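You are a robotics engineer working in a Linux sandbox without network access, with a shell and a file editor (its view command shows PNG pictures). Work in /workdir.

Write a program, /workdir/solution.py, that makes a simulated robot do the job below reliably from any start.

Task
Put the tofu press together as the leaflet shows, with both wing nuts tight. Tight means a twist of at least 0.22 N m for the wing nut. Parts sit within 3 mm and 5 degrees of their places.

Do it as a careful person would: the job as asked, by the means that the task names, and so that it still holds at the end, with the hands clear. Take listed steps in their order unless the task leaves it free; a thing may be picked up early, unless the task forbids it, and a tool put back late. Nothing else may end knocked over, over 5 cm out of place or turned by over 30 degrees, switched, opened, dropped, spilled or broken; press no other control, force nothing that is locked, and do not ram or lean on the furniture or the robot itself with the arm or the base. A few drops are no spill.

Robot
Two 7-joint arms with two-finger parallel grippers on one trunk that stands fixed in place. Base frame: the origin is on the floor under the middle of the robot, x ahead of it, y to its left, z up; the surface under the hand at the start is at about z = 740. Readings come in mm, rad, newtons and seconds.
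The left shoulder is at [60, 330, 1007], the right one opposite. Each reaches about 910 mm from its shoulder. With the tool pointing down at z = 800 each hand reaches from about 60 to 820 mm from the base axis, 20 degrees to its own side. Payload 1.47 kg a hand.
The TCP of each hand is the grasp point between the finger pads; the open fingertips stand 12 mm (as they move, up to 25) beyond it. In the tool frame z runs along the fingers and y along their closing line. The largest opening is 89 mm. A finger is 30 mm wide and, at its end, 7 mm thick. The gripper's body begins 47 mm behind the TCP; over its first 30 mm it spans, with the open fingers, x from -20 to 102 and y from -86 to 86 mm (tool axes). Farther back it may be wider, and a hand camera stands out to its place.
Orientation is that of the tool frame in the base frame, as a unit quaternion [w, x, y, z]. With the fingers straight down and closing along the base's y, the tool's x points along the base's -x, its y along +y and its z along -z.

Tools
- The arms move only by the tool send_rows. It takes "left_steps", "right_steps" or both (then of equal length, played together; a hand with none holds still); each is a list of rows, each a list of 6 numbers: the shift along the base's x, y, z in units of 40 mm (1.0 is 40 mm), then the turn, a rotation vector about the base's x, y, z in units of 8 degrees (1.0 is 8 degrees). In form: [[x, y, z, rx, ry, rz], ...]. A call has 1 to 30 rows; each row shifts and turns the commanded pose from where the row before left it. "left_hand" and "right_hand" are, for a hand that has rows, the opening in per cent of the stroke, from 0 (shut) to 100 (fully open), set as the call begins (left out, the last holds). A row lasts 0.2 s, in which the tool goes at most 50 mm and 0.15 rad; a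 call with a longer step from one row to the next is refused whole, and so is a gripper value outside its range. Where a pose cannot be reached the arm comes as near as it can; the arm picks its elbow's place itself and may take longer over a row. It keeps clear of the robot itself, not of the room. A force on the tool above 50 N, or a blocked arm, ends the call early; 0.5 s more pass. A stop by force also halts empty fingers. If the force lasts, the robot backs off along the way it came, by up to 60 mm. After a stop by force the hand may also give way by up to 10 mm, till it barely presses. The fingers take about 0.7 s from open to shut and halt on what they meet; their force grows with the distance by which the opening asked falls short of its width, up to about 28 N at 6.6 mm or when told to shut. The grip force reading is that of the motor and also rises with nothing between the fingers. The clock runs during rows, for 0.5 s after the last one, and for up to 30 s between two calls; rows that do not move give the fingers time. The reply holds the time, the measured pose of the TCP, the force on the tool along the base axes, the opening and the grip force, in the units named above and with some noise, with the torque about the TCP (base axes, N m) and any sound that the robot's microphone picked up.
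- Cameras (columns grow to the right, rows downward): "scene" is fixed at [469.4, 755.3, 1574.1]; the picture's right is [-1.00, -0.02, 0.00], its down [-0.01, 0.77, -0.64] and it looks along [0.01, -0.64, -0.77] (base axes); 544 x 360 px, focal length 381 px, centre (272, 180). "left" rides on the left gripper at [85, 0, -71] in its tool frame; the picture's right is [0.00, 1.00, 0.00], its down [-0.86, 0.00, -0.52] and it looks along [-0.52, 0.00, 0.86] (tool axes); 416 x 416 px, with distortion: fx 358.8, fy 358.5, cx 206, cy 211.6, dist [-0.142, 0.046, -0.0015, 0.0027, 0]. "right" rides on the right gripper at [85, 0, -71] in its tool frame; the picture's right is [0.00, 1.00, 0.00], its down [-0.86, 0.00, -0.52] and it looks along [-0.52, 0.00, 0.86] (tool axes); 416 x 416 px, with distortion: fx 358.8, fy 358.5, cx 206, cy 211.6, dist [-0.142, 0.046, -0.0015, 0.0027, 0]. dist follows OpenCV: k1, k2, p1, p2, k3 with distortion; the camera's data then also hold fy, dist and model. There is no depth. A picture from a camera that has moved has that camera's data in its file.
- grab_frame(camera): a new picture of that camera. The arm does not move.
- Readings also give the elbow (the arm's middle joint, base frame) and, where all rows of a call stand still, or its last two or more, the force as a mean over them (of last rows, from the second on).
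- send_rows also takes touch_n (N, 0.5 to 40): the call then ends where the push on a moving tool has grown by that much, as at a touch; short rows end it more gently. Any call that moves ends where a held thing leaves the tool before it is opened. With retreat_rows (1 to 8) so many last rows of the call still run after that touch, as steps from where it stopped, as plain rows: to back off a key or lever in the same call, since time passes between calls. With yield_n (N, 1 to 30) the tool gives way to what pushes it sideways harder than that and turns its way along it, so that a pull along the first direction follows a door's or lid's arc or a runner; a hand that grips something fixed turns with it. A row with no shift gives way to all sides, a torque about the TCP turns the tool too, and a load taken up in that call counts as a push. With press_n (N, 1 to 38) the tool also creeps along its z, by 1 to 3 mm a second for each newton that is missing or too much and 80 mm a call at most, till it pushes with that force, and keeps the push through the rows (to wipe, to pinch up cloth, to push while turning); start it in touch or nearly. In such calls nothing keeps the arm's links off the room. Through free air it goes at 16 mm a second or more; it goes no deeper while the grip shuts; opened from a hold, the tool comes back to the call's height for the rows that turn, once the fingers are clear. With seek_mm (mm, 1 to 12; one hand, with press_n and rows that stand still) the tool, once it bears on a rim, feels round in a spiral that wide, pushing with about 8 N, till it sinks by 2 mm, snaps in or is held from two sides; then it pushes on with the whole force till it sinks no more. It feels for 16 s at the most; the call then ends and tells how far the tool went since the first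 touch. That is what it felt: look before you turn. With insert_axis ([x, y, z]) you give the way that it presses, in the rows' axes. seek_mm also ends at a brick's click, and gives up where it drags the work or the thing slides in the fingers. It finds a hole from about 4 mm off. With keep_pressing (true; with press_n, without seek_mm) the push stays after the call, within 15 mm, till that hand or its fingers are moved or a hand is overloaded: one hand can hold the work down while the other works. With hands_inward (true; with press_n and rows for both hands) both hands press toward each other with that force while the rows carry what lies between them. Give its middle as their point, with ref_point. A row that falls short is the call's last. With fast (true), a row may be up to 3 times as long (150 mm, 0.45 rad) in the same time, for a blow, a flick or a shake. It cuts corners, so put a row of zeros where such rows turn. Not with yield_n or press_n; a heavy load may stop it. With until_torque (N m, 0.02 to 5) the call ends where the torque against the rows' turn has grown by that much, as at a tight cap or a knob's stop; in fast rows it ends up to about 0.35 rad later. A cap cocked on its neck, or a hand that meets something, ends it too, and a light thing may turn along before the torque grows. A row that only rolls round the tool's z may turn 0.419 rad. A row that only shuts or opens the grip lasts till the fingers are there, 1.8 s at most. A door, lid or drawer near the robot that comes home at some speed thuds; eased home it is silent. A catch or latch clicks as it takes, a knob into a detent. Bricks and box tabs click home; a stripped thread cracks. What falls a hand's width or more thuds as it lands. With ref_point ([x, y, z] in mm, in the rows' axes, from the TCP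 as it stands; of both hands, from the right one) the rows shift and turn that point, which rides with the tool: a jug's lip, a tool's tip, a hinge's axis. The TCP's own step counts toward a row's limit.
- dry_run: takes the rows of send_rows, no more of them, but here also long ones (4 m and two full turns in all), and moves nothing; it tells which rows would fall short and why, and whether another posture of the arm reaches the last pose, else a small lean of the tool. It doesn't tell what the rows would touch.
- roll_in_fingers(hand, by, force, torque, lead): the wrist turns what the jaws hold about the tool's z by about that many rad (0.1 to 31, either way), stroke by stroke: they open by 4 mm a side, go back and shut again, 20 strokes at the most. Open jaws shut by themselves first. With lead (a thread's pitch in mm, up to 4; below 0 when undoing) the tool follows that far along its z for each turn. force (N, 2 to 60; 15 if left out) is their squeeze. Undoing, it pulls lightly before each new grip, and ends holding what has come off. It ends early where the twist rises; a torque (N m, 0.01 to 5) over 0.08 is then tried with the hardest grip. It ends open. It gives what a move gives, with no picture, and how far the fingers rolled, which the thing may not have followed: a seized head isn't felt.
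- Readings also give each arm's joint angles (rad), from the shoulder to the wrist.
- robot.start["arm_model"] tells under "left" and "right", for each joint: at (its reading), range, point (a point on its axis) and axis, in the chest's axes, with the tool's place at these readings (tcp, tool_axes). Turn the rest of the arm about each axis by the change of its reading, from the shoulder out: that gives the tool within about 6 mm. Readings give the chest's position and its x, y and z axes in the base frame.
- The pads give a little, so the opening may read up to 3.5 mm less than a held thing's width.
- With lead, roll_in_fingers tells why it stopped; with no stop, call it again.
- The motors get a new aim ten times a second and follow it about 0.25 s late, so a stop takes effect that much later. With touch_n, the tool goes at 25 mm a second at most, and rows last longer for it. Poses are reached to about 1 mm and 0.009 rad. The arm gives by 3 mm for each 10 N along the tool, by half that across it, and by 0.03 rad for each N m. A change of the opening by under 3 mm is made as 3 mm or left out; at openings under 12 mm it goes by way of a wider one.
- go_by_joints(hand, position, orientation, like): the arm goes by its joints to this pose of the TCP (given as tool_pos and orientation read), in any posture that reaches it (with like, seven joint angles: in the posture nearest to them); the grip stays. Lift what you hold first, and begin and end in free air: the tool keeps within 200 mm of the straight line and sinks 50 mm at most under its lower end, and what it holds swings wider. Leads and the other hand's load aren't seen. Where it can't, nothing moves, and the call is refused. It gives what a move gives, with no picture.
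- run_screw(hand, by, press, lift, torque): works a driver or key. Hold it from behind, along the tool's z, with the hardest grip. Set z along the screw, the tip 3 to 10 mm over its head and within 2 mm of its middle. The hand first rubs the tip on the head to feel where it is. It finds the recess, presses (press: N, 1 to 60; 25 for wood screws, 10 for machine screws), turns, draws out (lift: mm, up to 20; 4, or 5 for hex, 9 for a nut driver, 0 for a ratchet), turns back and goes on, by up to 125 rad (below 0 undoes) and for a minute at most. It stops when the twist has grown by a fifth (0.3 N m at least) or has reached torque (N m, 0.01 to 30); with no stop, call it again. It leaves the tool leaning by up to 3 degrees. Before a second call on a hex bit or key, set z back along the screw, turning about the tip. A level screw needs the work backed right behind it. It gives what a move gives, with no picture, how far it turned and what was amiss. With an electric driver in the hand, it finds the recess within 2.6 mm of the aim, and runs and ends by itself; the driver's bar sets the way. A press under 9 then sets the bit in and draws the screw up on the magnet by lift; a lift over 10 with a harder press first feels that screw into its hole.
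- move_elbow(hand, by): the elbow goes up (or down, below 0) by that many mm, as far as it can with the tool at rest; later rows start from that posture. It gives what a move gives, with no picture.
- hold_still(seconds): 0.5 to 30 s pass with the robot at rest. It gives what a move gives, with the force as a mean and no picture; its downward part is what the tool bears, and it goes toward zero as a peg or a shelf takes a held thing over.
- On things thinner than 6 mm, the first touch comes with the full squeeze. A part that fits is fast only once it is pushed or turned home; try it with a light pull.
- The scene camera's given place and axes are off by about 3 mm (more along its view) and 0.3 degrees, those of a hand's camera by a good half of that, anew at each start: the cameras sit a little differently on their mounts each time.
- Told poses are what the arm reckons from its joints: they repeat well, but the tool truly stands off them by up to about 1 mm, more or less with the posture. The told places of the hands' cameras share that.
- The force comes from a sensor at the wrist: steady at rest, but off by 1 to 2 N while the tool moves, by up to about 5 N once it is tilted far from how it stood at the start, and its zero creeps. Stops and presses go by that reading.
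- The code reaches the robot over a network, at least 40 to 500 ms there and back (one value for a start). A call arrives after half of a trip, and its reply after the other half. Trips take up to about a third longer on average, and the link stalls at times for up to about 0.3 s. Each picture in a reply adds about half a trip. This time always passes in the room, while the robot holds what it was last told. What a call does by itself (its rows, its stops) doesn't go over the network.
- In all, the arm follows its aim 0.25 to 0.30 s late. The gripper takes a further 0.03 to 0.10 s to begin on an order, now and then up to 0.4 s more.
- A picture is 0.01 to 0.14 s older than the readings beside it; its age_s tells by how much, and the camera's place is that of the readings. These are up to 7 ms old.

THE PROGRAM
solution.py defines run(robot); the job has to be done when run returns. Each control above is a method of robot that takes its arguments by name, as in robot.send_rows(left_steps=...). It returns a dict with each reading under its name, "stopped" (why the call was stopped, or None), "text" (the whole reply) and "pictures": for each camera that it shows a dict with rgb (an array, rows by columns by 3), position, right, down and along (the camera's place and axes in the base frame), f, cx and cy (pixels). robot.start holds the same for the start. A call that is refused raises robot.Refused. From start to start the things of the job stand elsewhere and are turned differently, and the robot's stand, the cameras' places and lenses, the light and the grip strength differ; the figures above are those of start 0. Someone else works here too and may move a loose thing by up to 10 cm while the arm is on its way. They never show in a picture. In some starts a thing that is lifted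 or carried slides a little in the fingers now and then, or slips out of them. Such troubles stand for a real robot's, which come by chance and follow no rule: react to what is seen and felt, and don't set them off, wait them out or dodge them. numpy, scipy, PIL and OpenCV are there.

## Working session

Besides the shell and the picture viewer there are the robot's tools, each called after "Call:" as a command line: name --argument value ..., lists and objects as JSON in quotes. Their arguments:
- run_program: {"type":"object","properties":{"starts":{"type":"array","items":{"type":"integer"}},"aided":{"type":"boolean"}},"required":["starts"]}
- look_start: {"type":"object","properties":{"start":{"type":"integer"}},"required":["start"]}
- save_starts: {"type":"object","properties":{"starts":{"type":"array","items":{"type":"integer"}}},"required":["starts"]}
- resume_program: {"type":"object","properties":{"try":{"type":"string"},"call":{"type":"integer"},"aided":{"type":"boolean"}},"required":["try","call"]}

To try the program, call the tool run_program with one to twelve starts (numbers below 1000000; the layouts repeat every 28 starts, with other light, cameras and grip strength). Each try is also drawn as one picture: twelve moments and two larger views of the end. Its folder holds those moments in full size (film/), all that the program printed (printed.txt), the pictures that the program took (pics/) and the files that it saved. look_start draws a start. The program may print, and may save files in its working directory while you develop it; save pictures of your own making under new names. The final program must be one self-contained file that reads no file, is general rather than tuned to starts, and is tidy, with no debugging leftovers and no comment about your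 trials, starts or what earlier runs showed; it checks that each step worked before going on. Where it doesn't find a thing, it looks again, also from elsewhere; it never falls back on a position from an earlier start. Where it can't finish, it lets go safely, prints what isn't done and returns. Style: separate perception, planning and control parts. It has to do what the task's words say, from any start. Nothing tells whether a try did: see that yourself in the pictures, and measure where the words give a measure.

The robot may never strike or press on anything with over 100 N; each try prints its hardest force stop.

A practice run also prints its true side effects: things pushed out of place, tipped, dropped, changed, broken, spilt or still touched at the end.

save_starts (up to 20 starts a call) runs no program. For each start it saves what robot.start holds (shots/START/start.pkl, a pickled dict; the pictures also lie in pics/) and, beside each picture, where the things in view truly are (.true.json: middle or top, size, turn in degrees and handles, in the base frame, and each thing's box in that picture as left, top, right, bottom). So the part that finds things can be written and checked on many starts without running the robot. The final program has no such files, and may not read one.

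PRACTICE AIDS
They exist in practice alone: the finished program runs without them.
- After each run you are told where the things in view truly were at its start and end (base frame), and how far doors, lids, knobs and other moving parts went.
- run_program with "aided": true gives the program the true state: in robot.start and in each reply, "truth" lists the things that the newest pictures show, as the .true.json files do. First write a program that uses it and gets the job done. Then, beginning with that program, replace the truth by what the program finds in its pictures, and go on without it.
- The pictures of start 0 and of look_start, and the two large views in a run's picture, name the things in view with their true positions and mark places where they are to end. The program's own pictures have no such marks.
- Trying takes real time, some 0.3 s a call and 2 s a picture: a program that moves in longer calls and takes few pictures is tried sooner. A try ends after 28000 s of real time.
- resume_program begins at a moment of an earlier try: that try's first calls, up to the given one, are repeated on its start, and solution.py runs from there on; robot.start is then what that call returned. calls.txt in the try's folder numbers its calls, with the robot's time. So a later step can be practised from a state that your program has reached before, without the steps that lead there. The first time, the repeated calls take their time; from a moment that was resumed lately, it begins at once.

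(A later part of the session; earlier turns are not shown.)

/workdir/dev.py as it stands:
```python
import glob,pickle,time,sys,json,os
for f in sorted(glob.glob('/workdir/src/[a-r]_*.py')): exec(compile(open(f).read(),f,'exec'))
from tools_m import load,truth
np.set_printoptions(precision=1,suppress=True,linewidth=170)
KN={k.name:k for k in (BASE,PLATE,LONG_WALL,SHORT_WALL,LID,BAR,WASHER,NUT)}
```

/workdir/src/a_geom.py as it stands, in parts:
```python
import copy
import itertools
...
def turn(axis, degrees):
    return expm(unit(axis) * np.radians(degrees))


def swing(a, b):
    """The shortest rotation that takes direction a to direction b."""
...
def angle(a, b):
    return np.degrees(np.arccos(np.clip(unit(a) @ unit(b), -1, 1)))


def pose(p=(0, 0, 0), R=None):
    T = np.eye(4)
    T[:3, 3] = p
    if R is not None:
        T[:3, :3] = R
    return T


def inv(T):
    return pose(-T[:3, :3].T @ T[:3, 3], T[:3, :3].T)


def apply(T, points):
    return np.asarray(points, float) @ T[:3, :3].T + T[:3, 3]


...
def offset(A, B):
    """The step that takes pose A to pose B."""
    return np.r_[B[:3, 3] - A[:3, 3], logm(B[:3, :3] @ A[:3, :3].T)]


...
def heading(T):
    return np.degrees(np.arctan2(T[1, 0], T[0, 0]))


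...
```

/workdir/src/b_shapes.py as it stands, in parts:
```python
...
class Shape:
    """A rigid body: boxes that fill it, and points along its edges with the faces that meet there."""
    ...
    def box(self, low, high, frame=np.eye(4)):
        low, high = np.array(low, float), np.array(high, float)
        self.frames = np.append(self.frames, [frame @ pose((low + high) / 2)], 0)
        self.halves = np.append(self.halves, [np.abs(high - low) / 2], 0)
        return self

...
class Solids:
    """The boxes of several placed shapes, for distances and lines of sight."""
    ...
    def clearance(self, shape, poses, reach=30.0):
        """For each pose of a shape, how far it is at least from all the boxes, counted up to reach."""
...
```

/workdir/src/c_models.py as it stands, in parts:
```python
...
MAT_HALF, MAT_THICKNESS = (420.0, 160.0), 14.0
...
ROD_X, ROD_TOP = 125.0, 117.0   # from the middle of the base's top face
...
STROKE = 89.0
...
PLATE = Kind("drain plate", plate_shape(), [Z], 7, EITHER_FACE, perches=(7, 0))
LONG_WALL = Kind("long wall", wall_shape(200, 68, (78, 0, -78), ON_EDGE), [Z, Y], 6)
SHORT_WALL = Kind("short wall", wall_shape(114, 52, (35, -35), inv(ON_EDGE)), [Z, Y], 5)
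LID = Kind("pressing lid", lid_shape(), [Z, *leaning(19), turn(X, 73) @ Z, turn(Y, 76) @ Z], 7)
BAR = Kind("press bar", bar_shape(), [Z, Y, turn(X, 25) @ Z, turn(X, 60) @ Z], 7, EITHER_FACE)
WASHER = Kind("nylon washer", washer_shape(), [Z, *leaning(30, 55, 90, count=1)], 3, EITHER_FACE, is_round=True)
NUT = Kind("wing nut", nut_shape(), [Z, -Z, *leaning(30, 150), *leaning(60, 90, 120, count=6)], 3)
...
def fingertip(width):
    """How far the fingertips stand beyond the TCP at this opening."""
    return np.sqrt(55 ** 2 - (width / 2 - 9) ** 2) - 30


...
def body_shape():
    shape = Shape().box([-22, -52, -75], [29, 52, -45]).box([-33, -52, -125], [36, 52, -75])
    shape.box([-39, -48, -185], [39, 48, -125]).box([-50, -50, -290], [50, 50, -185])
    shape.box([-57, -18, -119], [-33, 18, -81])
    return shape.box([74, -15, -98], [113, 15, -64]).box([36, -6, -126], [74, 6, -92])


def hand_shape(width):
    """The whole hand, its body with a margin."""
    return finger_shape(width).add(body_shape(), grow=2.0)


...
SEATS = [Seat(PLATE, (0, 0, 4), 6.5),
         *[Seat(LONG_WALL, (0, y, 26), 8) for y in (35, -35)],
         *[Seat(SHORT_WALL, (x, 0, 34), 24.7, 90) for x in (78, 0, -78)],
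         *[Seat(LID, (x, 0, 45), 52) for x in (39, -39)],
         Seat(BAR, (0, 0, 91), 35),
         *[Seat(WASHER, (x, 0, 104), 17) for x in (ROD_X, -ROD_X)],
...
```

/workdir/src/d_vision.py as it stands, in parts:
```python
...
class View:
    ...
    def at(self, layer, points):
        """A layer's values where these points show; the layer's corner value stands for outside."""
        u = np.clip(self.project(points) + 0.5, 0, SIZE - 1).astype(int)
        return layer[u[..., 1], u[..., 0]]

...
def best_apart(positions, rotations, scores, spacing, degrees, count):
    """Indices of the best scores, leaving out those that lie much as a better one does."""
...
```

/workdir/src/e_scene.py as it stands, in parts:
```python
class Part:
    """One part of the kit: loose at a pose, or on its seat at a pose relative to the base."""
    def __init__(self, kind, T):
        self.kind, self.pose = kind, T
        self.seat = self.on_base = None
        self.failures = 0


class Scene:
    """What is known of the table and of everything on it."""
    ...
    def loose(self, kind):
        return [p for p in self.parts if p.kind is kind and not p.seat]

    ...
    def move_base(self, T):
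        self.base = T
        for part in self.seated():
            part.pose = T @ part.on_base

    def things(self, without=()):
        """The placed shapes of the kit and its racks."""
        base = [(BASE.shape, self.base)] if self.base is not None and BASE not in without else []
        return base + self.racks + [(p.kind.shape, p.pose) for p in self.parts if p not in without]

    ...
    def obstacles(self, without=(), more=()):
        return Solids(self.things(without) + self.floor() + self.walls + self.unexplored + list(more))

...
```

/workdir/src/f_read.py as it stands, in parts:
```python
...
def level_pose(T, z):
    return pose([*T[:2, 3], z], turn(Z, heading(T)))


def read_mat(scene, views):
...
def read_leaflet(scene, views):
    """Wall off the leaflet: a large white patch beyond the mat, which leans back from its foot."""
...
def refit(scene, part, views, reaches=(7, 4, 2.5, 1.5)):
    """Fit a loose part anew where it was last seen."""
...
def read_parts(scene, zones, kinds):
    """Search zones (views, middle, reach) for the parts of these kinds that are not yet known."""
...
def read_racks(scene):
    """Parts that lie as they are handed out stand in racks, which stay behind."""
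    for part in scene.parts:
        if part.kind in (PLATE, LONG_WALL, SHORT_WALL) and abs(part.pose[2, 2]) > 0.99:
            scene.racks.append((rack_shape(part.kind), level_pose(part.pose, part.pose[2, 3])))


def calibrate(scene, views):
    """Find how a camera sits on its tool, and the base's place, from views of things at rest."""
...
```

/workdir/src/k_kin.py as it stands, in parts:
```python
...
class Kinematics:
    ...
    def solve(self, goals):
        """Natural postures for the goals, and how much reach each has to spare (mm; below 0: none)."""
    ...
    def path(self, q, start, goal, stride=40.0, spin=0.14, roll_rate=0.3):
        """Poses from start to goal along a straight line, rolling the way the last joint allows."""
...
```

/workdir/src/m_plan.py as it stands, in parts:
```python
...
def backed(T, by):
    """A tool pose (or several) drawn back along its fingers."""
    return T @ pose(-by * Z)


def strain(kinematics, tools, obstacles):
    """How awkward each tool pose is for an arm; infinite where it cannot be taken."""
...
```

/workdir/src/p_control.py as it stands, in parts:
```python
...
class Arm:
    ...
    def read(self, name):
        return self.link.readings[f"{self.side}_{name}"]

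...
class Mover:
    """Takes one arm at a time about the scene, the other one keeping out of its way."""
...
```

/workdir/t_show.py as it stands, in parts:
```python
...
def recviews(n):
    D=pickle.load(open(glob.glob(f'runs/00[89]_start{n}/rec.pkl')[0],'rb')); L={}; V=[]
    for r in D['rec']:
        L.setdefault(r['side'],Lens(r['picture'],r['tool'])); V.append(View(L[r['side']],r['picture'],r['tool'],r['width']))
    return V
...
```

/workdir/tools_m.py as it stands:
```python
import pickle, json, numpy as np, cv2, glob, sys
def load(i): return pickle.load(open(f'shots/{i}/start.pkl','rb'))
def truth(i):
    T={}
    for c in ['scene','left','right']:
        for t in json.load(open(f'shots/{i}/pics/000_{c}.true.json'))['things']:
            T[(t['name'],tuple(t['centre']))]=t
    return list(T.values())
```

```bash
cd /workdir
cat > src/n_grasp.py <<'E'
class Grip:
    """A way to pinch a part: the tool's pose in the part's frame, at first and once the pads have squared it."""

    def __init__(self, hold, width, cost, skew=0, seats=True):
        self.hold, self.width, self.cost, self.skew, self.seats = hold, width, cost, skew, seats
        pivot = pose((fingertip(width) - 10) * Z)
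        self.first = hold @ pivot @ pose(R=turn(X, skew)) @ inv(pivot) if skew else hold


def pinches(axis, width, points, depths, sides=(0,), tilts=range(0, 360, 15), skews=(0,), cost=0.0, seats=True):
    """Grips that close along an axis on a point, which lies some depth up the pads and aside of their middle."""
    grips, ahead = [], -Z if abs(axis[2]) < 0.5 else Y
    for tilt, y in itertools.product(tilts, (axis, -axis)):
        z = turn(axis, tilt) @ ahead
        R = np.array([np.cross(y, z), y, z]).T
        for (point, extra), depth, side, skew in itertools.product(points.items(), depths, sides, skews):
            hold = pose(point - R @ [side, 0, fingertip(width) - depth], R)
            total = cost + extra + 3 * depths.index(depth) + 0.5 * abs(side) + (8 + 1.5 * abs(skew)) * bool(skew)
            grips.append(Grip(hold, width, total, skew, seats))
    return grips


def both_ways(costs):
    """Points along a part's x, to either side of its middle, with their costs."""
    return {(k * x, y, z): cost for (x, y, z), cost in costs.items() for k in (-1, 1)}


def bar_grips():
    grips = pinches(Y, 30, both_ways({(55, 0, 0): 0, (25, 0, 0): 2}), (6, 3), (0, 7, -7), skews=(0, 6, -6, 12, -12))
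    for grip in grips:
        sees_a_hole = abs(apply(grip.hold, [85, 0, -71])[0]) > ROD_X + 5
        grip.cost += 0 if sees_a_hole else 25
    return grips + pinches(Z, 18, both_ways({(0, 8, 0): 0, (0, -8, 0): 0, (40, 8, 0): 3, (40, -8, 0): 3}), (6, 3),
                           cost=5, seats=False)


def wall_grips(points, depths, height):
    upright = pinches(Y, 10, both_ways(points), depths, skews=(0, 4, -4, 8, -8))
    return upright + pinches(Z, height, both_ways({(0, 0, 0): 0, (39, 0, 0): 2}), (3.5,), (0, 8, -8), cost=5, seats=False)


MIDDLE = {(0, 0, 0): 0}
GRIPS = {
    PLATE: pinches(Y, 58, both_ways({(0, 0, 0): 0, (25, 0, 0): 4}), (3, 2), (0, 8, -8, 12, -12)),
    LONG_WALL: wall_grips({(0, 0, 22): 0, (39, 0, 22): 4}, (15, 9), 68),
    SHORT_WALL: wall_grips({(0, 0, 18): 0, (8, 0, 18): 2, (14, 0, 18): 4}, (11, 7, 3), 52),
    LID: pinches(Y, 20, {(0, 0, 27): 0}, (9, 5), (0, 7, -7)) + pinches(X, 35, {(0, 0, 27): 3}, (9, 5), (0, 7, -7))
    + pinches(Y, 58, {(0, 0, -31): 8}, (4,), seats=False) + pinches(X, 66, {(0, 0, -31): 8}, (4,), seats=False),
    BAR: bar_grips(),
    WASHER: [grip for yaw in range(0, 180, 15)
             for grip in pinches(turn(Z, yaw) @ X, 25, MIDDLE, (3, 5, 2), (0, 5, -5, 9, -9), range(0, 360, 18))],
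    NUT: pinches(Y, 15.5, {(0, 0, -5): 0}, (4,), tilts=(0,))
    + pinches(X, 42, {(0, 0, 6): 0}, (5, 4, 3), (0, 3, -3, 6, -6, 9, -9), range(0, 360, 10), seats=False)
    + pinches(Y, 15.5, {(0, 0, -5): 6}, (5, 3), (0, 6, -6), seats=False)
    + pinches(Z, 22, {(0, 0, 0): 10}, (5, 3), (0, 4, -4), seats=False),
}
SELF_RIGHTING = {NUT: 24, WASHER: 45, BAR: 40, LID: 18, PLATE: 20}   # the lean from which a part falls into place
STAND_OFF = 55.0


class Plan:
    """Which arm takes a part how, and where it lets go of it."""

    def __init__(self, cost, arm, grip, opening, goal=None):
        self.cost, self.arm, self.grip, self.opening, self.goal = cost, arm, grip, opening, goal


def lean_cost(tools):
    lean = np.degrees(np.arccos(np.clip(-tools[..., 2, 2], -1, 1)))
    return np.where(lean < 68, 0.12 * lean + 0.3 * np.maximum(lean - 40, 0), np.inf)


def tightness(obstacles, tools, widths, moves):
    """The cost of little room for the hand at tool poses and after some moves; below it 2 mm less will do."""
    room = np.zeros(len(tools))
    for width in np.unique(widths):
        i = np.flatnonzero(widths == width)
        room[i] = 8.0
        for move in moves:
            i = i[room[i] >= 2.4]
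            if len(i):
                room[i] = np.minimum(room[i], obstacles.clearance(hand_shape(width), pose(2 * Z) @ move(tools[i]), 8.0))
    return np.where(room >= 2.4, 1.2 * (8 - room), np.inf)


def drawn_back(*distances):
    return [lambda tools, d=d: backed(tools, d) for d in distances]


def lifted(*heights):
    return [lambda tools, h=h: pose(h * Z) @ tools for h in heights]


def pick_plans(part, grips, arms, obstacles):
    """The ways in which the arms can take a part as it lies, the best first."""
    tools = part.pose @ np.array([grip.first for grip in grips])
    costs = np.array([grip.cost for grip in grips]) + lean_cost(tools)
    order = [i for i in np.argsort(costs)[:2500] if np.isfinite(costs[i])]
    grips, tools, costs = [grips[i] for i in order], tools[order], costs[order]
    widths, itself = np.array([grip.width for grip in grips]), Solids([(part.kind.shape, part.pose)])
    best, openings = np.full(len(grips), np.inf), widths.copy()
    for spare, extra in ((14, 0), (8, 3)):
        wide = np.minimum(widths + spare, STROKE)
        cost = extra + tightness(obstacles[arms[0]], tools, wide, drawn_back(0, 15, 35, STAND_OFF))
        cost += tightness(itself, pose(-2 * Z) @ tools, wide, drawn_back(0)) * 0.01
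        openings, best = np.where(cost < best, wide, openings), np.minimum(cost, best)
    costs = costs + best + 0.01 * tightness(obstacles[arms[0]], tools, widths + 1, drawn_back(0) + lifted(12))
    order = [i for i in np.argsort(costs)[:700] if np.isfinite(costs[i])]
    plans = []
    for arm in arms if order else []:
        effort = np.maximum(strain(arm.kinematics, tools[order], obstacles[arm]),
                            strain(arm.kinematics, backed(tools[order], STAND_OFF), obstacles[arm]))
        effort[obstacles[arm].clearance(body_shape(), backed(tools[order], STAND_OFF), 5.0) < 4] = np.inf
        plans += [Plan(costs[i] + e + part.blame(arm, grips[i]), arm, grips[i], openings[i])
                  for i, e in zip(order, effort) if np.isfinite(e)]
    return sorted(plans, key=lambda plan: plan.cost)


def best_plan(picks, goals_of, obstacles, rise):
    """The cheapest pick together with a goal, from goals_of(grip), at which the hand can let go."""
    best, pairs = None, []
    for n, pick in enumerate(picks):
        if best is None or pick.cost < best.cost:
            pairs += [(pick, goal, extra) for goal, extra in goals_of(pick.grip)]
        if len(pairs) < 300 and n + 1 < len(picks):
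            continue
        for arm in {pick.arm for pick, _, _ in pairs}:
            mine = [pair for pair in pairs if pair[0].arm is arm]
            tools = np.array([goal @ pick.grip.hold for pick, goal, _ in mine])
            costs = np.array([pick.cost + extra for pick, _, extra in mine]) + lean_cost(tools)
            widths = np.array([pick.grip.width + 9 for pick, _, _ in mine])
            i = np.flatnonzero(np.isfinite(costs))
            costs[i] += tightness(obstacles[arm], tools[i], widths[i], drawn_back(0, 20, 45) + lifted(10, 25, rise))
            i = np.flatnonzero(np.isfinite(costs))
            if len(i):
                costs[i] += np.maximum(*(strain(arm.kinematics, pose(h * Z) @ tools[i], obstacles[arm]) for h in (0, rise)))
            k = np.argmin(costs)
            if costs[k] < (best.cost if best else np.inf):
                pick, goal, _ = mine[k]
                best = Plan(costs[k], arm, pick.grip, pick.opening, goal)
        pairs = []
    return best


def seat_poses(kind, T):
    """The poses in which a part may sit on a seat at T."""
    yaws = range(0, 360, 20) if kind.small else (0,)
    return [T @ pose(R=turn(Z, yaw) @ S) for yaw in yaws for S in kind.symmetry[::2 if kind.small else 1]]


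def plan_seating(part, target, entry, arms, obstacles):
    """How to take a part and put it straight on its seat."""
    goals = seat_poses(part.kind, target)
    picks = pick_plans(part, [grip for grip in GRIPS[part.kind] if grip.seats], arms, obstacles)
    return best_plan(picks, lambda grip: [(T, 0) for T in goals if (T @ grip.hold)[2, 2] < -0.37], obstacles, entry + 45)


def free_places(scene, kind, near, obstacles):
    """Level poses on the mat where a part can stand with room round it, each with a cost."""
    grid = itertools.product(np.arange(-390, 391, 30), np.arange(-135, 136, 15))
    spots = apply(scene.mat, [(x, y, -kind.corners[:, 2].min()) for x, y in grid])
    poses = np.array([pose(p, turn(Z, yaw)) for p in spots for yaw in ((0,) if kind.small else range(0, 180, 30))])
    reach = np.abs(kind.corners).max(0)
    footprint = Shape().box(-np.r_[[kind.radius] * 2, reach[2]] if kind.small else -reach,
                            np.r_[[kind.radius] * 2, reach[2]] if kind.small else reach)
    corners = (inv(scene.mat) @ poses)[:, :2] @ np.c_[footprint.corners()[0], np.ones(8)].T
    inside = (np.abs(corners).max(2) < np.subtract(MAT_HALF, 25 if kind.small else 0)).all(1)
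    poses = poses[inside]
    room = obstacles.clearance(footprint, poses, 70.0)
    costs = 0.3 * (70 - room) + 0.01 * np.linalg.norm(poses[:, :3, 3] - near, axis=1)
    costs += 0.05 * np.maximum(np.abs(poses[:, 0, 3] - 490) - 70, 0) + np.where(room < 12, np.inf, 0)
    best = best_apart(poses[:, :3, 3], poses[:, :3, :3], -costs, 70, 20, 4 if kind.small else 12)
    turns = range(0, 360, 30) if kind.small else (0, 180)
    return [(poses[i] @ pose(R=turn(Z, yaw)), costs[i]) for i in best if np.isfinite(costs[i]) for yaw in turns]


def set_down(kind, grip, attitude):
    """A part in this attitude over the origin, as low as it and the hand can go; and how far it then falls."""
    rest = -apply(pose(R=attitude), kind.corners)[:, 2].min()
    hand = np.vstack([hand_corners(grip.width + spare) for spare in (0, 9)])
    height = max(rest, 1.0 - apply(pose(R=attitude) @ grip.hold, hand)[:, 2].min())
    return pose((height + kind.corners[:, 2].min()) * Z, attitude), height - rest


@functools.lru_cache(None)
def hand_corners(width):
    return hand_shape(width).corners().reshape(-1, 3)


def upright_attitudes(kind, grip):
    """Attitudes from which a part falls upright, leaning so as to bring the hand more above it; with costs."""
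    for S in kind.symmetry[::2]:
        fingers = S @ grip.hold[:3, 2]
        for lean in np.linspace(0, SELF_RIGHTING.get(kind, 0), 4):
            if lean == 0 or lean < angle(fingers, -Z):
                yield turn(np.cross(fingers, -Z) + 1e-9 * X, lean) @ S, 0.25 * lean


def plan_setting_down(scene, part, arms, obstacles, upright):
    """How to take a part and set it down in the open: upright, or else lying as it does."""
    kind = part.kind
    places = free_places(scene, kind, part.pose[:3, 3], Solids(scene.things([part]) + scene.walls))

    @functools.lru_cache(None)
    def goals_of(grip):
        options = []
        for attitude, cost in upright_attitudes(kind, grip) if upright else lying_attitudes(part):
            T, fall = set_down(kind, grip, attitude)
            cost += 2 * fall + lean_cost(T @ grip.hold)
            if fall < 5 and np.isfinite(cost):
                options.append((cost, T))
        if not options:
            return []
        cost, T = min(options, key=lambda option: option[0])
        return [(place @ T, cost + extra - lean_cost(T @ grip.hold)) for place, extra in places]

    grips = [grip for grip in GRIPS[kind] if np.isfinite(lean_cost(part.pose @ grip.first)) and goals_of(grip)]
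    return best_plan(pick_plans(part, grips, arms, obstacles)[:120], goals_of, obstacles, 40) if grips else None


def lying_attitudes(part):
    """A part's attitude as it is, and levelled on its nearest side; with costs."""
    R = part.pose[:3, :3]
    up = R[:, np.argmax(np.abs(R[2]))]
    level = swing(up * np.sign(up[2]), Z) @ R
    return [(turn(Z, -heading(A)) @ A, cost) for A, cost in ((level, 0), (R, 6))]


E
sed -i 's/^import copy$/import copy\nimport functools/' src/a_geom.py
python - <<'E'
s=open('/workdir/src/e_scene.py').read()
s=s.replace('''        self.failures = 0
''','''        self.failed = []

    def blame(self, arm, grip):
        """What it costs to take this part much as in an attempt that failed."""
        return sum(15 * (np.linalg.norm(offset(hold, grip.hold) * [1, 1, 1, 30, 30, 30]) < 12) + 2 * (side is arm)
                   for side, hold in self.failed)
''')
open('/workdir/src/e_scene.py','w').write(s)
E
cat > t_plan.py <<'E'
from dev import *
import dev; dev.DEBUG=0
class FR:
    class Refused(Exception): pass
    def __init__(s,start): s.start=start
def tpose(t,ground=None):
    c=np.array(t['centre'],float); R=turn(Z,t['yaw'])
    if t['name']=='press base': c[2]=776
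    return pose(c,R)
def scene_from_rec(n):
    from t_show import recviews
    f=f'tmp/scene{n}.pkl'
    sc=Scene()
    if not os.path.exists(f):
        V=recviews(n); b=np.array([t for t in truth(n%28) if t['name']=='press base'][0]['centre']); b[2]=776
        sc.base=pose(b,turn(Z,90))
        for vs in (V[1:4],V[7:10]): calibrate(sc,vs)
        read_mat(sc,V); read_leaflet(sc,V); c=b
        read_parts(sc,[(V[4:7],c-300*Y,260),(V[1:4]+V[7:10],c,260),(V[10:13],c+300*Y,260)],[BAR,PLATE,LONG_WALL,LID,SHORT_WALL,WASHER,NUT])
        for p in sc.parts: p.pose=refit(sc,p,[v for v in V if v.at(v.lens.valid,p.pose[:3,3])]).pose
        pickle.dump((sc.base,sc.mat,[(s.frames,s.halves,T) for s,T in sc.walls],[(p.kind.name,p.pose) for p in sc.parts]),open(f,'wb'))
    sc=Scene(); sc.base,sc.mat,w,ps=pickle.load(open(f,'rb'))
    for fr,h,T in w: s=Shape(); s.frames,s.halves=fr,h; sc.walls.append((s,T))
    sc.parts=[Part(KN[k],T) for k,T in ps]; read_racks(sc); sc.unexplored=[]
    return sc
def tell(tag,part,pl,t0):
    if not pl: print('  ',tag,'NONE',part.kind.name,part.pose[:3,3].round(),'%.1fs'%(time.time()-t0)); return
    a=part.pose@pl.grip.first; b=pl.goal@pl.grip.hold
    if V_ or tag!='seat' or pl.cost>28: print('  ',tag,part.kind.name,part.pose[:3,3].round(),pl.arm.side[0],'cost %.0f'%pl.cost,'w',pl.grip.width,'lean %.0f %.0f'%(angle(a[:3,2],-Z),angle(b[:3,2],-Z)),'skew',pl.grip.skew,'goal',pl.goal[:3,3].round(),'%.0f'%angle(pl.goal[:3,2],Z),'%.1fs'%(time.time()-t0))
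if __name__=='__main__':
  V_=os.environ.get('V')
  for n in map(int,sys.argv[1:]):
    sc=scene_from_rec(n); m=Mover(FR(load(n%28)),sc); print(n); T0=time.time()
    for seat in SEATS:
        if not sc.loose(seat.kind): continue
        part=sc.loose(seat.kind)[0]
        for k in range(3):
            t0=time.time(); obs={a:m.obstacles(a,[part]) for a in m.arms}
            pl=plan_seating(part,sc.base@seat.pose,seat.entry,m.arms,obs)
            if pl: tell('seat',part,pl,t0); break
            pl=plan_setting_down(sc,part,m.arms,obs,True); tell('right',part,pl,t0)
            if pl: part.pose=level_pose(pl.goal,754-part.kind.corners[:,2].min()); continue
            pl=plan_setting_down(sc,part,m.arms,obs,False); tell('move',part,pl,t0)
            if not pl: break
            part.pose=pl.goal
        part.seat=seat; part.on_base=seat.pose; sc.move_base(sc.base)
    print('   total %.0fs'%(time.time()-T0))
E
V=1 python t_plan.py 0
```

```text
0
   seat drain plate [507. 395. 767.] l cost 10 w 58 lean 2 0 skew 0 goal [550. 100. 780.] 0 0.4s
   seat long wall [597. 395. 788.] l cost 1 w 10 lean 0 0 skew 0 goal [515. 100. 802.] 0 0.6s
   seat long wall [677. 396. 788.] l cost 3 w 10 lean 0 0 skew 0 goal [585. 100. 802.] 0 0.6s
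   seat short wall [ 602. -144.  780.] r cost 14 w 10 lean 30 30 skew 0 goal [550. 178. 810.] 0 1.0s
   seat short wall [ 526. -144.  780.] l cost 3 w 10 lean 0 0 skew 0 goal [550. 100. 810.] 0 1.0s
   seat short wall [ 677. -143.  780.] r cost 15 w 10 lean 30 30 skew 0 goal [550.  22. 810.] 0 1.0s
   seat pressing lid [ 513. -343.  786.] r cost 13 w 20 lean 40 45 skew 0 goal [550. 139. 821.] 0 0.3s
   seat pressing lid [ 369. -201.  786.] l cost 5 w 20 lean 20 0 skew 0 goal [550.  61. 821.] 0 0.4s
   seat press bar [677. 101. 763.] l cost 5 w 30 lean 1 0 skew 0 goal [550. 100. 867.] 0 0.9s
   seat nylon washer [410.   2. 758.] l cost 11 w 25 lean 0 0 skew 0 goal [550. 225. 880.] 0 2.8s
   seat nylon washer [637. 375. 758.] l cost 13 w 25 lean 0 0 skew 0 goal [550. -25. 880.] 0 1.8s
   right wing nut [418.  83. 762.] r cost 41 w 42 lean 12 56 skew 0 goal [ 447. -110.  767.] 24 2.5s
   seat wing nut [ 447. -110.  765.] l cost 11 w 15.5 lean 0 0 skew 0 goal [550. 225. 895.] 0 0.1s
   seat wing nut [ 456. -199.  765.] r cost 10 w 15.5 lean 0 0 skew 0 goal [550. -25. 895.] 0 0.1s
   total 13s
```

```bash
cd /workdir && (python t_plan.py 2 32 35 38 > tmp/a.txt 2>&1 &  python t_plan.py 44 49 52 55 > tmp/b.txt 2>&1; wait); cat tmp/a.txt tmp/b.txt; python - <<'E'
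from t_plan import *
sc=scene_from_rec(0); m=Mover(FR(load(0)),sc); part=sc.loose(LID)[0]; obs={a:m.obstacles(a,[part]) for a in m.arms}
for p in pick_plans(part,[g for g in GRIPS[LID] if g.seats],m.arms,obs)[:6]:
    a=part.pose@p.grip.hold; print(p.arm.side,round(p.cost,1),p.grip.width,round(angle(a[:3,2],-Z)),p.arm.kinematics.solve([a]))
E
```

```text
2
   seat long wall [775. 295. 788.] l cost 28 w 10 lean 16 15 skew 4 goal [685.  -0. 802.] 0 0.5s
   right NONE press bar [775.   0. 763.] 3.2s
   move NONE press bar [775.   0. 763.] 4.3s
   right NONE wing nut [475.   7. 750.] 0.5s
   move NONE wing nut [475.   7. 750.] 0.8s
   total 12s
32
   right NONE nylon washer [432. 270. 752.] 2.6s
   move NONE nylon washer [432. 270. 752.] 3.2s
   right wing nut [ 505. -300.  765.] r cost 8 w 42 lean 0 0 skew 0 goal [ 496. -331.  765.] 0 2.7s
   right wing nut [ 496. -331.  765.] r cost 10 w 42 lean 0 0 skew 0 goal [ 496. -331.  765.] 0 3.0s
   right wing nut [ 496. -331.  765.] r cost 10 w 42 lean 0 0 skew 0 goal [ 496. -331.  765.] 0 3.0s
   right wing nut [ 486. -234.  762.] l cost 42 w 42 lean 0 66 skew 0 goal [ 496. -241.  767.] 24 2.2s
   total 21s
35
   right NONE wing nut [321. -43. 747.] 0.3s
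   move NONE wing nut [321. -43. 747.] 0.7s
   total 6s
38
   right NONE wing nut [ 428. -113.  750.] 0.3s
   move NONE wing nut [ 428. -113.  750.] 0.7s
   total 10s
44
   right NONE wing nut [ 382. -189.  751.] 0.5s
   move NONE wing nut [ 382. -189.  751.] 0.9s
   total 10s
49
   seat nylon washer [282. -65. 752.] l cost 52 w 25 lean 56 0 skew 0 goal [ 450. -125.  880.] 0 0.8s
   right NONE wing nut [ 623. -334.  747.] 0.4s
   move NONE wing nut [ 623. -334.  747.] 0.8s
   total 10s
52
   seat nylon washer [ 232. -103.  751.] l cost 41 w 25 lean 46 0 skew 0 goal [400. 225. 880.] 0 0.8s
   right wing nut [ 316. -314.  761.] r cost 42 w 42 lean 19 46 skew 0 goal [ 506. -260.  767.] 24 1.9s
   total 10s
55
   right press bar [692.  78. 755.] l cost 40 w 18 lean 15 50 skew 0 goal [365. -10. 794.] 140 0.5s
   right wing nut [ 425. -322.  761.] r cost 43 w 42 lean 1 66 skew 0 goal [ 545. -310.  767.] 24 0.8s
   total 11s
right 4.2 35 7 (array([[-0.1,  0.2,  0. ,  2.2,  0. ,  0.9, -1.2]]), array([232.3]))
right 4.8 20 40 (array([[-1.9, -0.4,  1.9,  2.8, -0.3, -0.5,  1. ]]), array([412.7]))
right 5.9 35 18 (array([[ 0.1,  0.3, -0. ,  2. , -0.2,  1.1, -0.9]]), array([200.1]))
right 6.3 20 39 (array([[-0.2,  0.6,  0. ,  1.7,  0.3,  1.5,  0.1]]), array([123.2]))
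right 7.2 35 7 (array([[-0.1,  0.2,  0. ,  2.1,  0. ,  0.9, -1.2]]), array([231.1]))
right 7.8 35 7 (array([[-0. ,  0.2,  0. ,  2.1,  0. ,  0.9, -1.2]]), array([229.5]))
```

```bash
cd /workdir && wc -l src/*.py && cat src/a_geom.py src/b_shapes.py
```

```text
   95 src/a_geom.py
  139 src/b_shapes.py
  178 src/c_models.py
  378 src/d_vision.py
   67 src/e_scene.py
  120 src/f_read.py
   83 src/k_kin.py
   71 src/m_plan.py
  228 src/n_grasp.py
  153 src/p_control.py
 1512 total
import copy
import functools
import itertools

import cv2
import numpy as np
from scipy import ndimage, optimize
from scipy.spatial.transform import Rotation

# ======================================================================================
# Geometry.  Poses are 4x4 matrices; lengths are mm; angles are degrees unless named rad.
# ======================================================================================
X, Y, Z = np.eye(3)
DOWN = np.diag([-1.0, 1.0, -1.0])


def unit(v):
    v = np.asarray(v, float)
    return v / np.maximum(np.linalg.norm(v, axis=-1, keepdims=True), 1e-12)


def expm(rotvec):
    return Rotation.from_rotvec(rotvec).as_matrix()


def logm(R):
    return Rotation.from_matrix(R).as_rotvec()


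def turn(axis, degrees):
    return expm(unit(axis) * np.radians(degrees))


def swing(a, b):
    """The shortest rotation that takes direction a to direction b."""
    a, b = unit(a), unit(b)
    axis = np.cross(a, b)
    if np.linalg.norm(axis) < 1e-9:
        axis = np.cross(a, X if abs(a[0]) < 0.9 else Y)
    return expm(unit(axis) * np.arccos(np.clip(a @ b, -1, 1)))


def angle(a, b):
    return np.degrees(np.arccos(np.clip(unit(a) @ unit(b), -1, 1)))


def pose(p=(0, 0, 0), R=None):
    T = np.eye(4)
    T[:3, 3] = p
    if R is not None:
        T[:3, :3] = R
    return T


def inv(T):
    return pose(-T[:3, :3].T @ T[:3, 3], T[:3, :3].T)


def apply(T, points):
    return np.asarray(points, float) @ T[:3, :3].T + T[:3, 3]


def shifted(T, by):
    return pose(T[:3, 3] + by, T[:3, :3])


def raised(T, by):
    return shifted(T, by * Z)


def nudged(T, step):
    """T moved by step[:3] and turned about its own origin by the rotation vector step[3:]."""
    return pose(T[:3, 3] + step[:3], expm(step[3:]) @ T[:3, :3])


def offset(A, B):
    """The step that takes pose A to pose B."""
    return np.r_[B[:3, 3] - A[:3, 3], logm(B[:3, :3] @ A[:3, :3].T)]


def gap(A, B):
    """Distance and angle between two poses."""
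    step = offset(A, B)
    return np.linalg.norm(step[:3]), np.degrees(np.linalg.norm(step[3:]))


def heading(T):
    return np.degrees(np.arctan2(T[1, 0], T[0, 0]))


def orthonormal(M):
    u, _, vt = np.linalg.svd(M)
    return u @ vt


# ======================================================================================
# Models of the kit and of the hand.  A part's x is its long side, its z is up as assembled.
# ======================================================================================
class Shape:
    """A rigid body: boxes that fill it, and points along its edges with the faces that meet there."""

    def __init__(self, colour=None, spacing=3.0):
        self.colour, self.spacing = colour, spacing
        self.frames, self.halves = np.zeros((0, 4, 4)), np.zeros((0, 3))
        self.edge, self.tangent, self.face_a, self.face_b = np.zeros((4, 0, 3))
        self.smooth, self.inner = np.zeros((2, 0), bool)

    def box(self, low, high, frame=np.eye(4)):
        low, high = np.array(low, float), np.array(high, float)
        self.frames = np.append(self.frames, [frame @ pose((low + high) / 2)], 0)
        self.halves = np.append(self.halves, [np.abs(high - low) / 2], 0)
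        return self

    def rod(self, radius, low, high, at=(0, 0), n=6):
        a, b = radius * np.cos(np.pi / 2 / n), radius * np.sin(np.pi / 2 / n)
        for i in range(n):
            self.box([-a, -b, low], [a, b, high], pose([*at, 0], turn(Z, 180 * i / n)))
        return self

    def line(self, a, b, face_a, face_b, smooth=False, inner=False):
        n = max(1, round(np.linalg.norm(b - a) / self.spacing))
        self.edge = np.vstack([self.edge, a + np.outer((np.arange(n) + 0.5) / n, b - a)])
        self.tangent = np.vstack([self.tangent, [unit(b - a)] * n])
        self.face_a = np.vstack([self.face_a, [face_a] * n])
        self.face_b = np.vstack([self.face_b, [face_b] * n])
        self.smooth = np.append(self.smooth, [smooth] * n)
        self.inner = np.append(self.inner, [inner] * n)

    def prism(self, outline, low, high, frame=np.eye(4), taper=1.0, foot=True):
        """The edges of an anticlockwise outline drawn out along the frame's z."""
        outline = np.array(outline, float)
        middle, R = outline.mean(0), frame[:3, :3]
        lower = apply(frame, np.c_[outline, np.full(len(outline), low)])
        upper = apply(frame, np.c_[middle + taper * (outline - middle), np.full(len(outline), high)])
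        sides = unit(np.cross(np.roll(lower, -1, 0) - lower, upper - lower))
        for i, side in enumerate(sides):
            j = (i + 1) % len(outline)
            self.line(upper[i], upper[j], R[:, 2], side)
            if foot:
                self.line(lower[i], lower[j], -R[:, 2], side)
            if np.cross(side, sides[j]) @ R[:, 2] > 0:
                self.line(lower[j], upper[j], side, sides[j], smooth=side @ sides[j] > 0.6)
        return self

    def opening(self, outline, height, facing=1):
        """The rim of a hole or groove in a face that looks up (or down)."""
        rim = np.c_[outline, np.full(len(outline), height)]
        for a, b in zip(rim, np.roll(rim, -1, 0)):
            self.line(a, b, facing * Z, unit(np.cross(Z, b - a)), inner=True)
        return self

    def bore(self, radius, at, low, high):
        rim = circle(radius, at, 12)
        return self.opening(rim, high).opening(rim, low, -1)

    def add(self, other, T=np.eye(4), grow=0.0):
        """Take in the boxes of another shape."""
        self.frames = np.append(self.frames, T @ other.frames, 0)
        self.halves = np.append(self.halves, other.halves + grow, 0)
        return self

    def corners(self):
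        signs = np.array(list(itertools.product((-1, 1), repeat=3)))
        return np.array([apply(F, signs * h) for F, h in zip(self.frames, self.halves)])

    def skin(self, spacing):
        """Points all over the boxes."""
        points = []
        for F, h in zip(self.frames, self.halves):
            grid = np.stack(np.meshgrid(*[np.linspace(-e, e, int(2 * e / spacing) + 2) for e in h]), -1).reshape(-1, 3)
            points.append(apply(F, grid[(np.abs(grid) > h - 1e-6).any(1)]))
        points = np.vstack(points)
        return points[Solids([(self, np.eye(4))]).distance(points) > -0.5]


class Solids:
    """The boxes of several placed shapes, for distances and lines of sight."""

    def __init__(self, placed):
        placed = list(placed)
        frames = np.concatenate([T @ s.frames for s, T in placed] + [np.zeros((0, 4, 4))])
        self.halves = np.concatenate([s.halves for s, _ in placed] + [np.zeros((0, 3))])
        self.R, self.p = frames[:, :3, :3], frames[:, :3, 3]

    def distance(self, points, reach=60.0):
        """Signed distance of each point from the nearest box, counted up to reach."""
        flat = points.reshape(-1, 3)
        best = np.full(len(flat), reach)
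        spans = (np.abs(self.R) @ self.halves[..., None])[..., 0] + reach
        near = ((self.p + spans > flat.min(0)) & (self.p - spans < flat.max(0))).all(1)
        for R, p, h in zip(self.R[near], self.p[near], self.halves[near]):
            out = np.abs(R.T @ flat.T - (p @ R)[:, None]) - h[:, None]
            best = np.minimum(best, np.sqrt((np.maximum(out, 0) ** 2).sum(0)) + np.minimum(out.max(0), 0))
        return best.reshape(points.shape[:-1])

    def clearance(self, shape, poses, reach=30.0):
        """For each pose of a shape, how far it is at least from all the boxes, counted up to reach."""
        F = np.asarray(poses)[:, None] @ shape.frames
        centres, radii = F[..., :3, 3], np.linalg.norm(shape.halves, axis=1)
        best = np.full(len(F), reach)
        for B, p, h in zip(self.R, self.p, self.halves):
            outside = np.maximum(np.abs((centres - p) @ B) - h, 0)
            i, j = np.nonzero((outside ** 2).sum(2) < (radii + reach) ** 2)
            if len(i):
                own, d = F[i, j, :3, :3].transpose(0, 2, 1) @ B, (centres[i, j] - p) @ B
                crossed = np.cross(own[:, :, None], np.eye(3)).reshape(-1, 9, 3)
                axes = np.concatenate([own, np.broadcast_to(np.eye(3), own.shape), unit(crossed + 1e-7)], 1)
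                spans = np.abs(axes) @ h + (np.abs(axes @ own.transpose(0, 2, 1)) * shape.halves[j, None]).sum(2)
                np.minimum.at(best, i, (np.abs(axes @ d[..., None])[..., 0] - spans).max(1))
        return best

    def hides(self, points, eye, grow=0.0, lead=0.4):
        """Which points lie behind some box as seen from the eye."""
        if not len(self.p) or not len(points):
            return np.zeros(len(points), bool)
        rays = points - eye
        length = np.linalg.norm(rays, axis=1)
        origin = np.einsum("bij,bi->bj", self.R, eye - self.p)[..., None]
        way = self.R.transpose(0, 2, 1) @ (rays / length[:, None]).T
        scale = 1 / np.where(np.abs(way) < 1e-9, 1e-9, way)
        middle, spread = -origin * scale, (self.halves[..., None] + grow) * np.abs(scale)
        enter, leave = (middle - spread).max(1), (middle + spread).min(1)
        return ((enter < leave) & (enter < length - lead) & (leave > 0)).any(0)


def circle(radius, at=(0, 0), n=20):
    a = np.arange(n) * 2 * np.pi / n
    return at + radius / np.cos(np.pi / n) ** 0.7 * np.c_[np.cos(a), np.sin(a)]


def rectangle(a, b, at=(0, 0)):
    return at + np.array([[-a, -b], [a, -b], [a, b], [-a, b]], float)
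```

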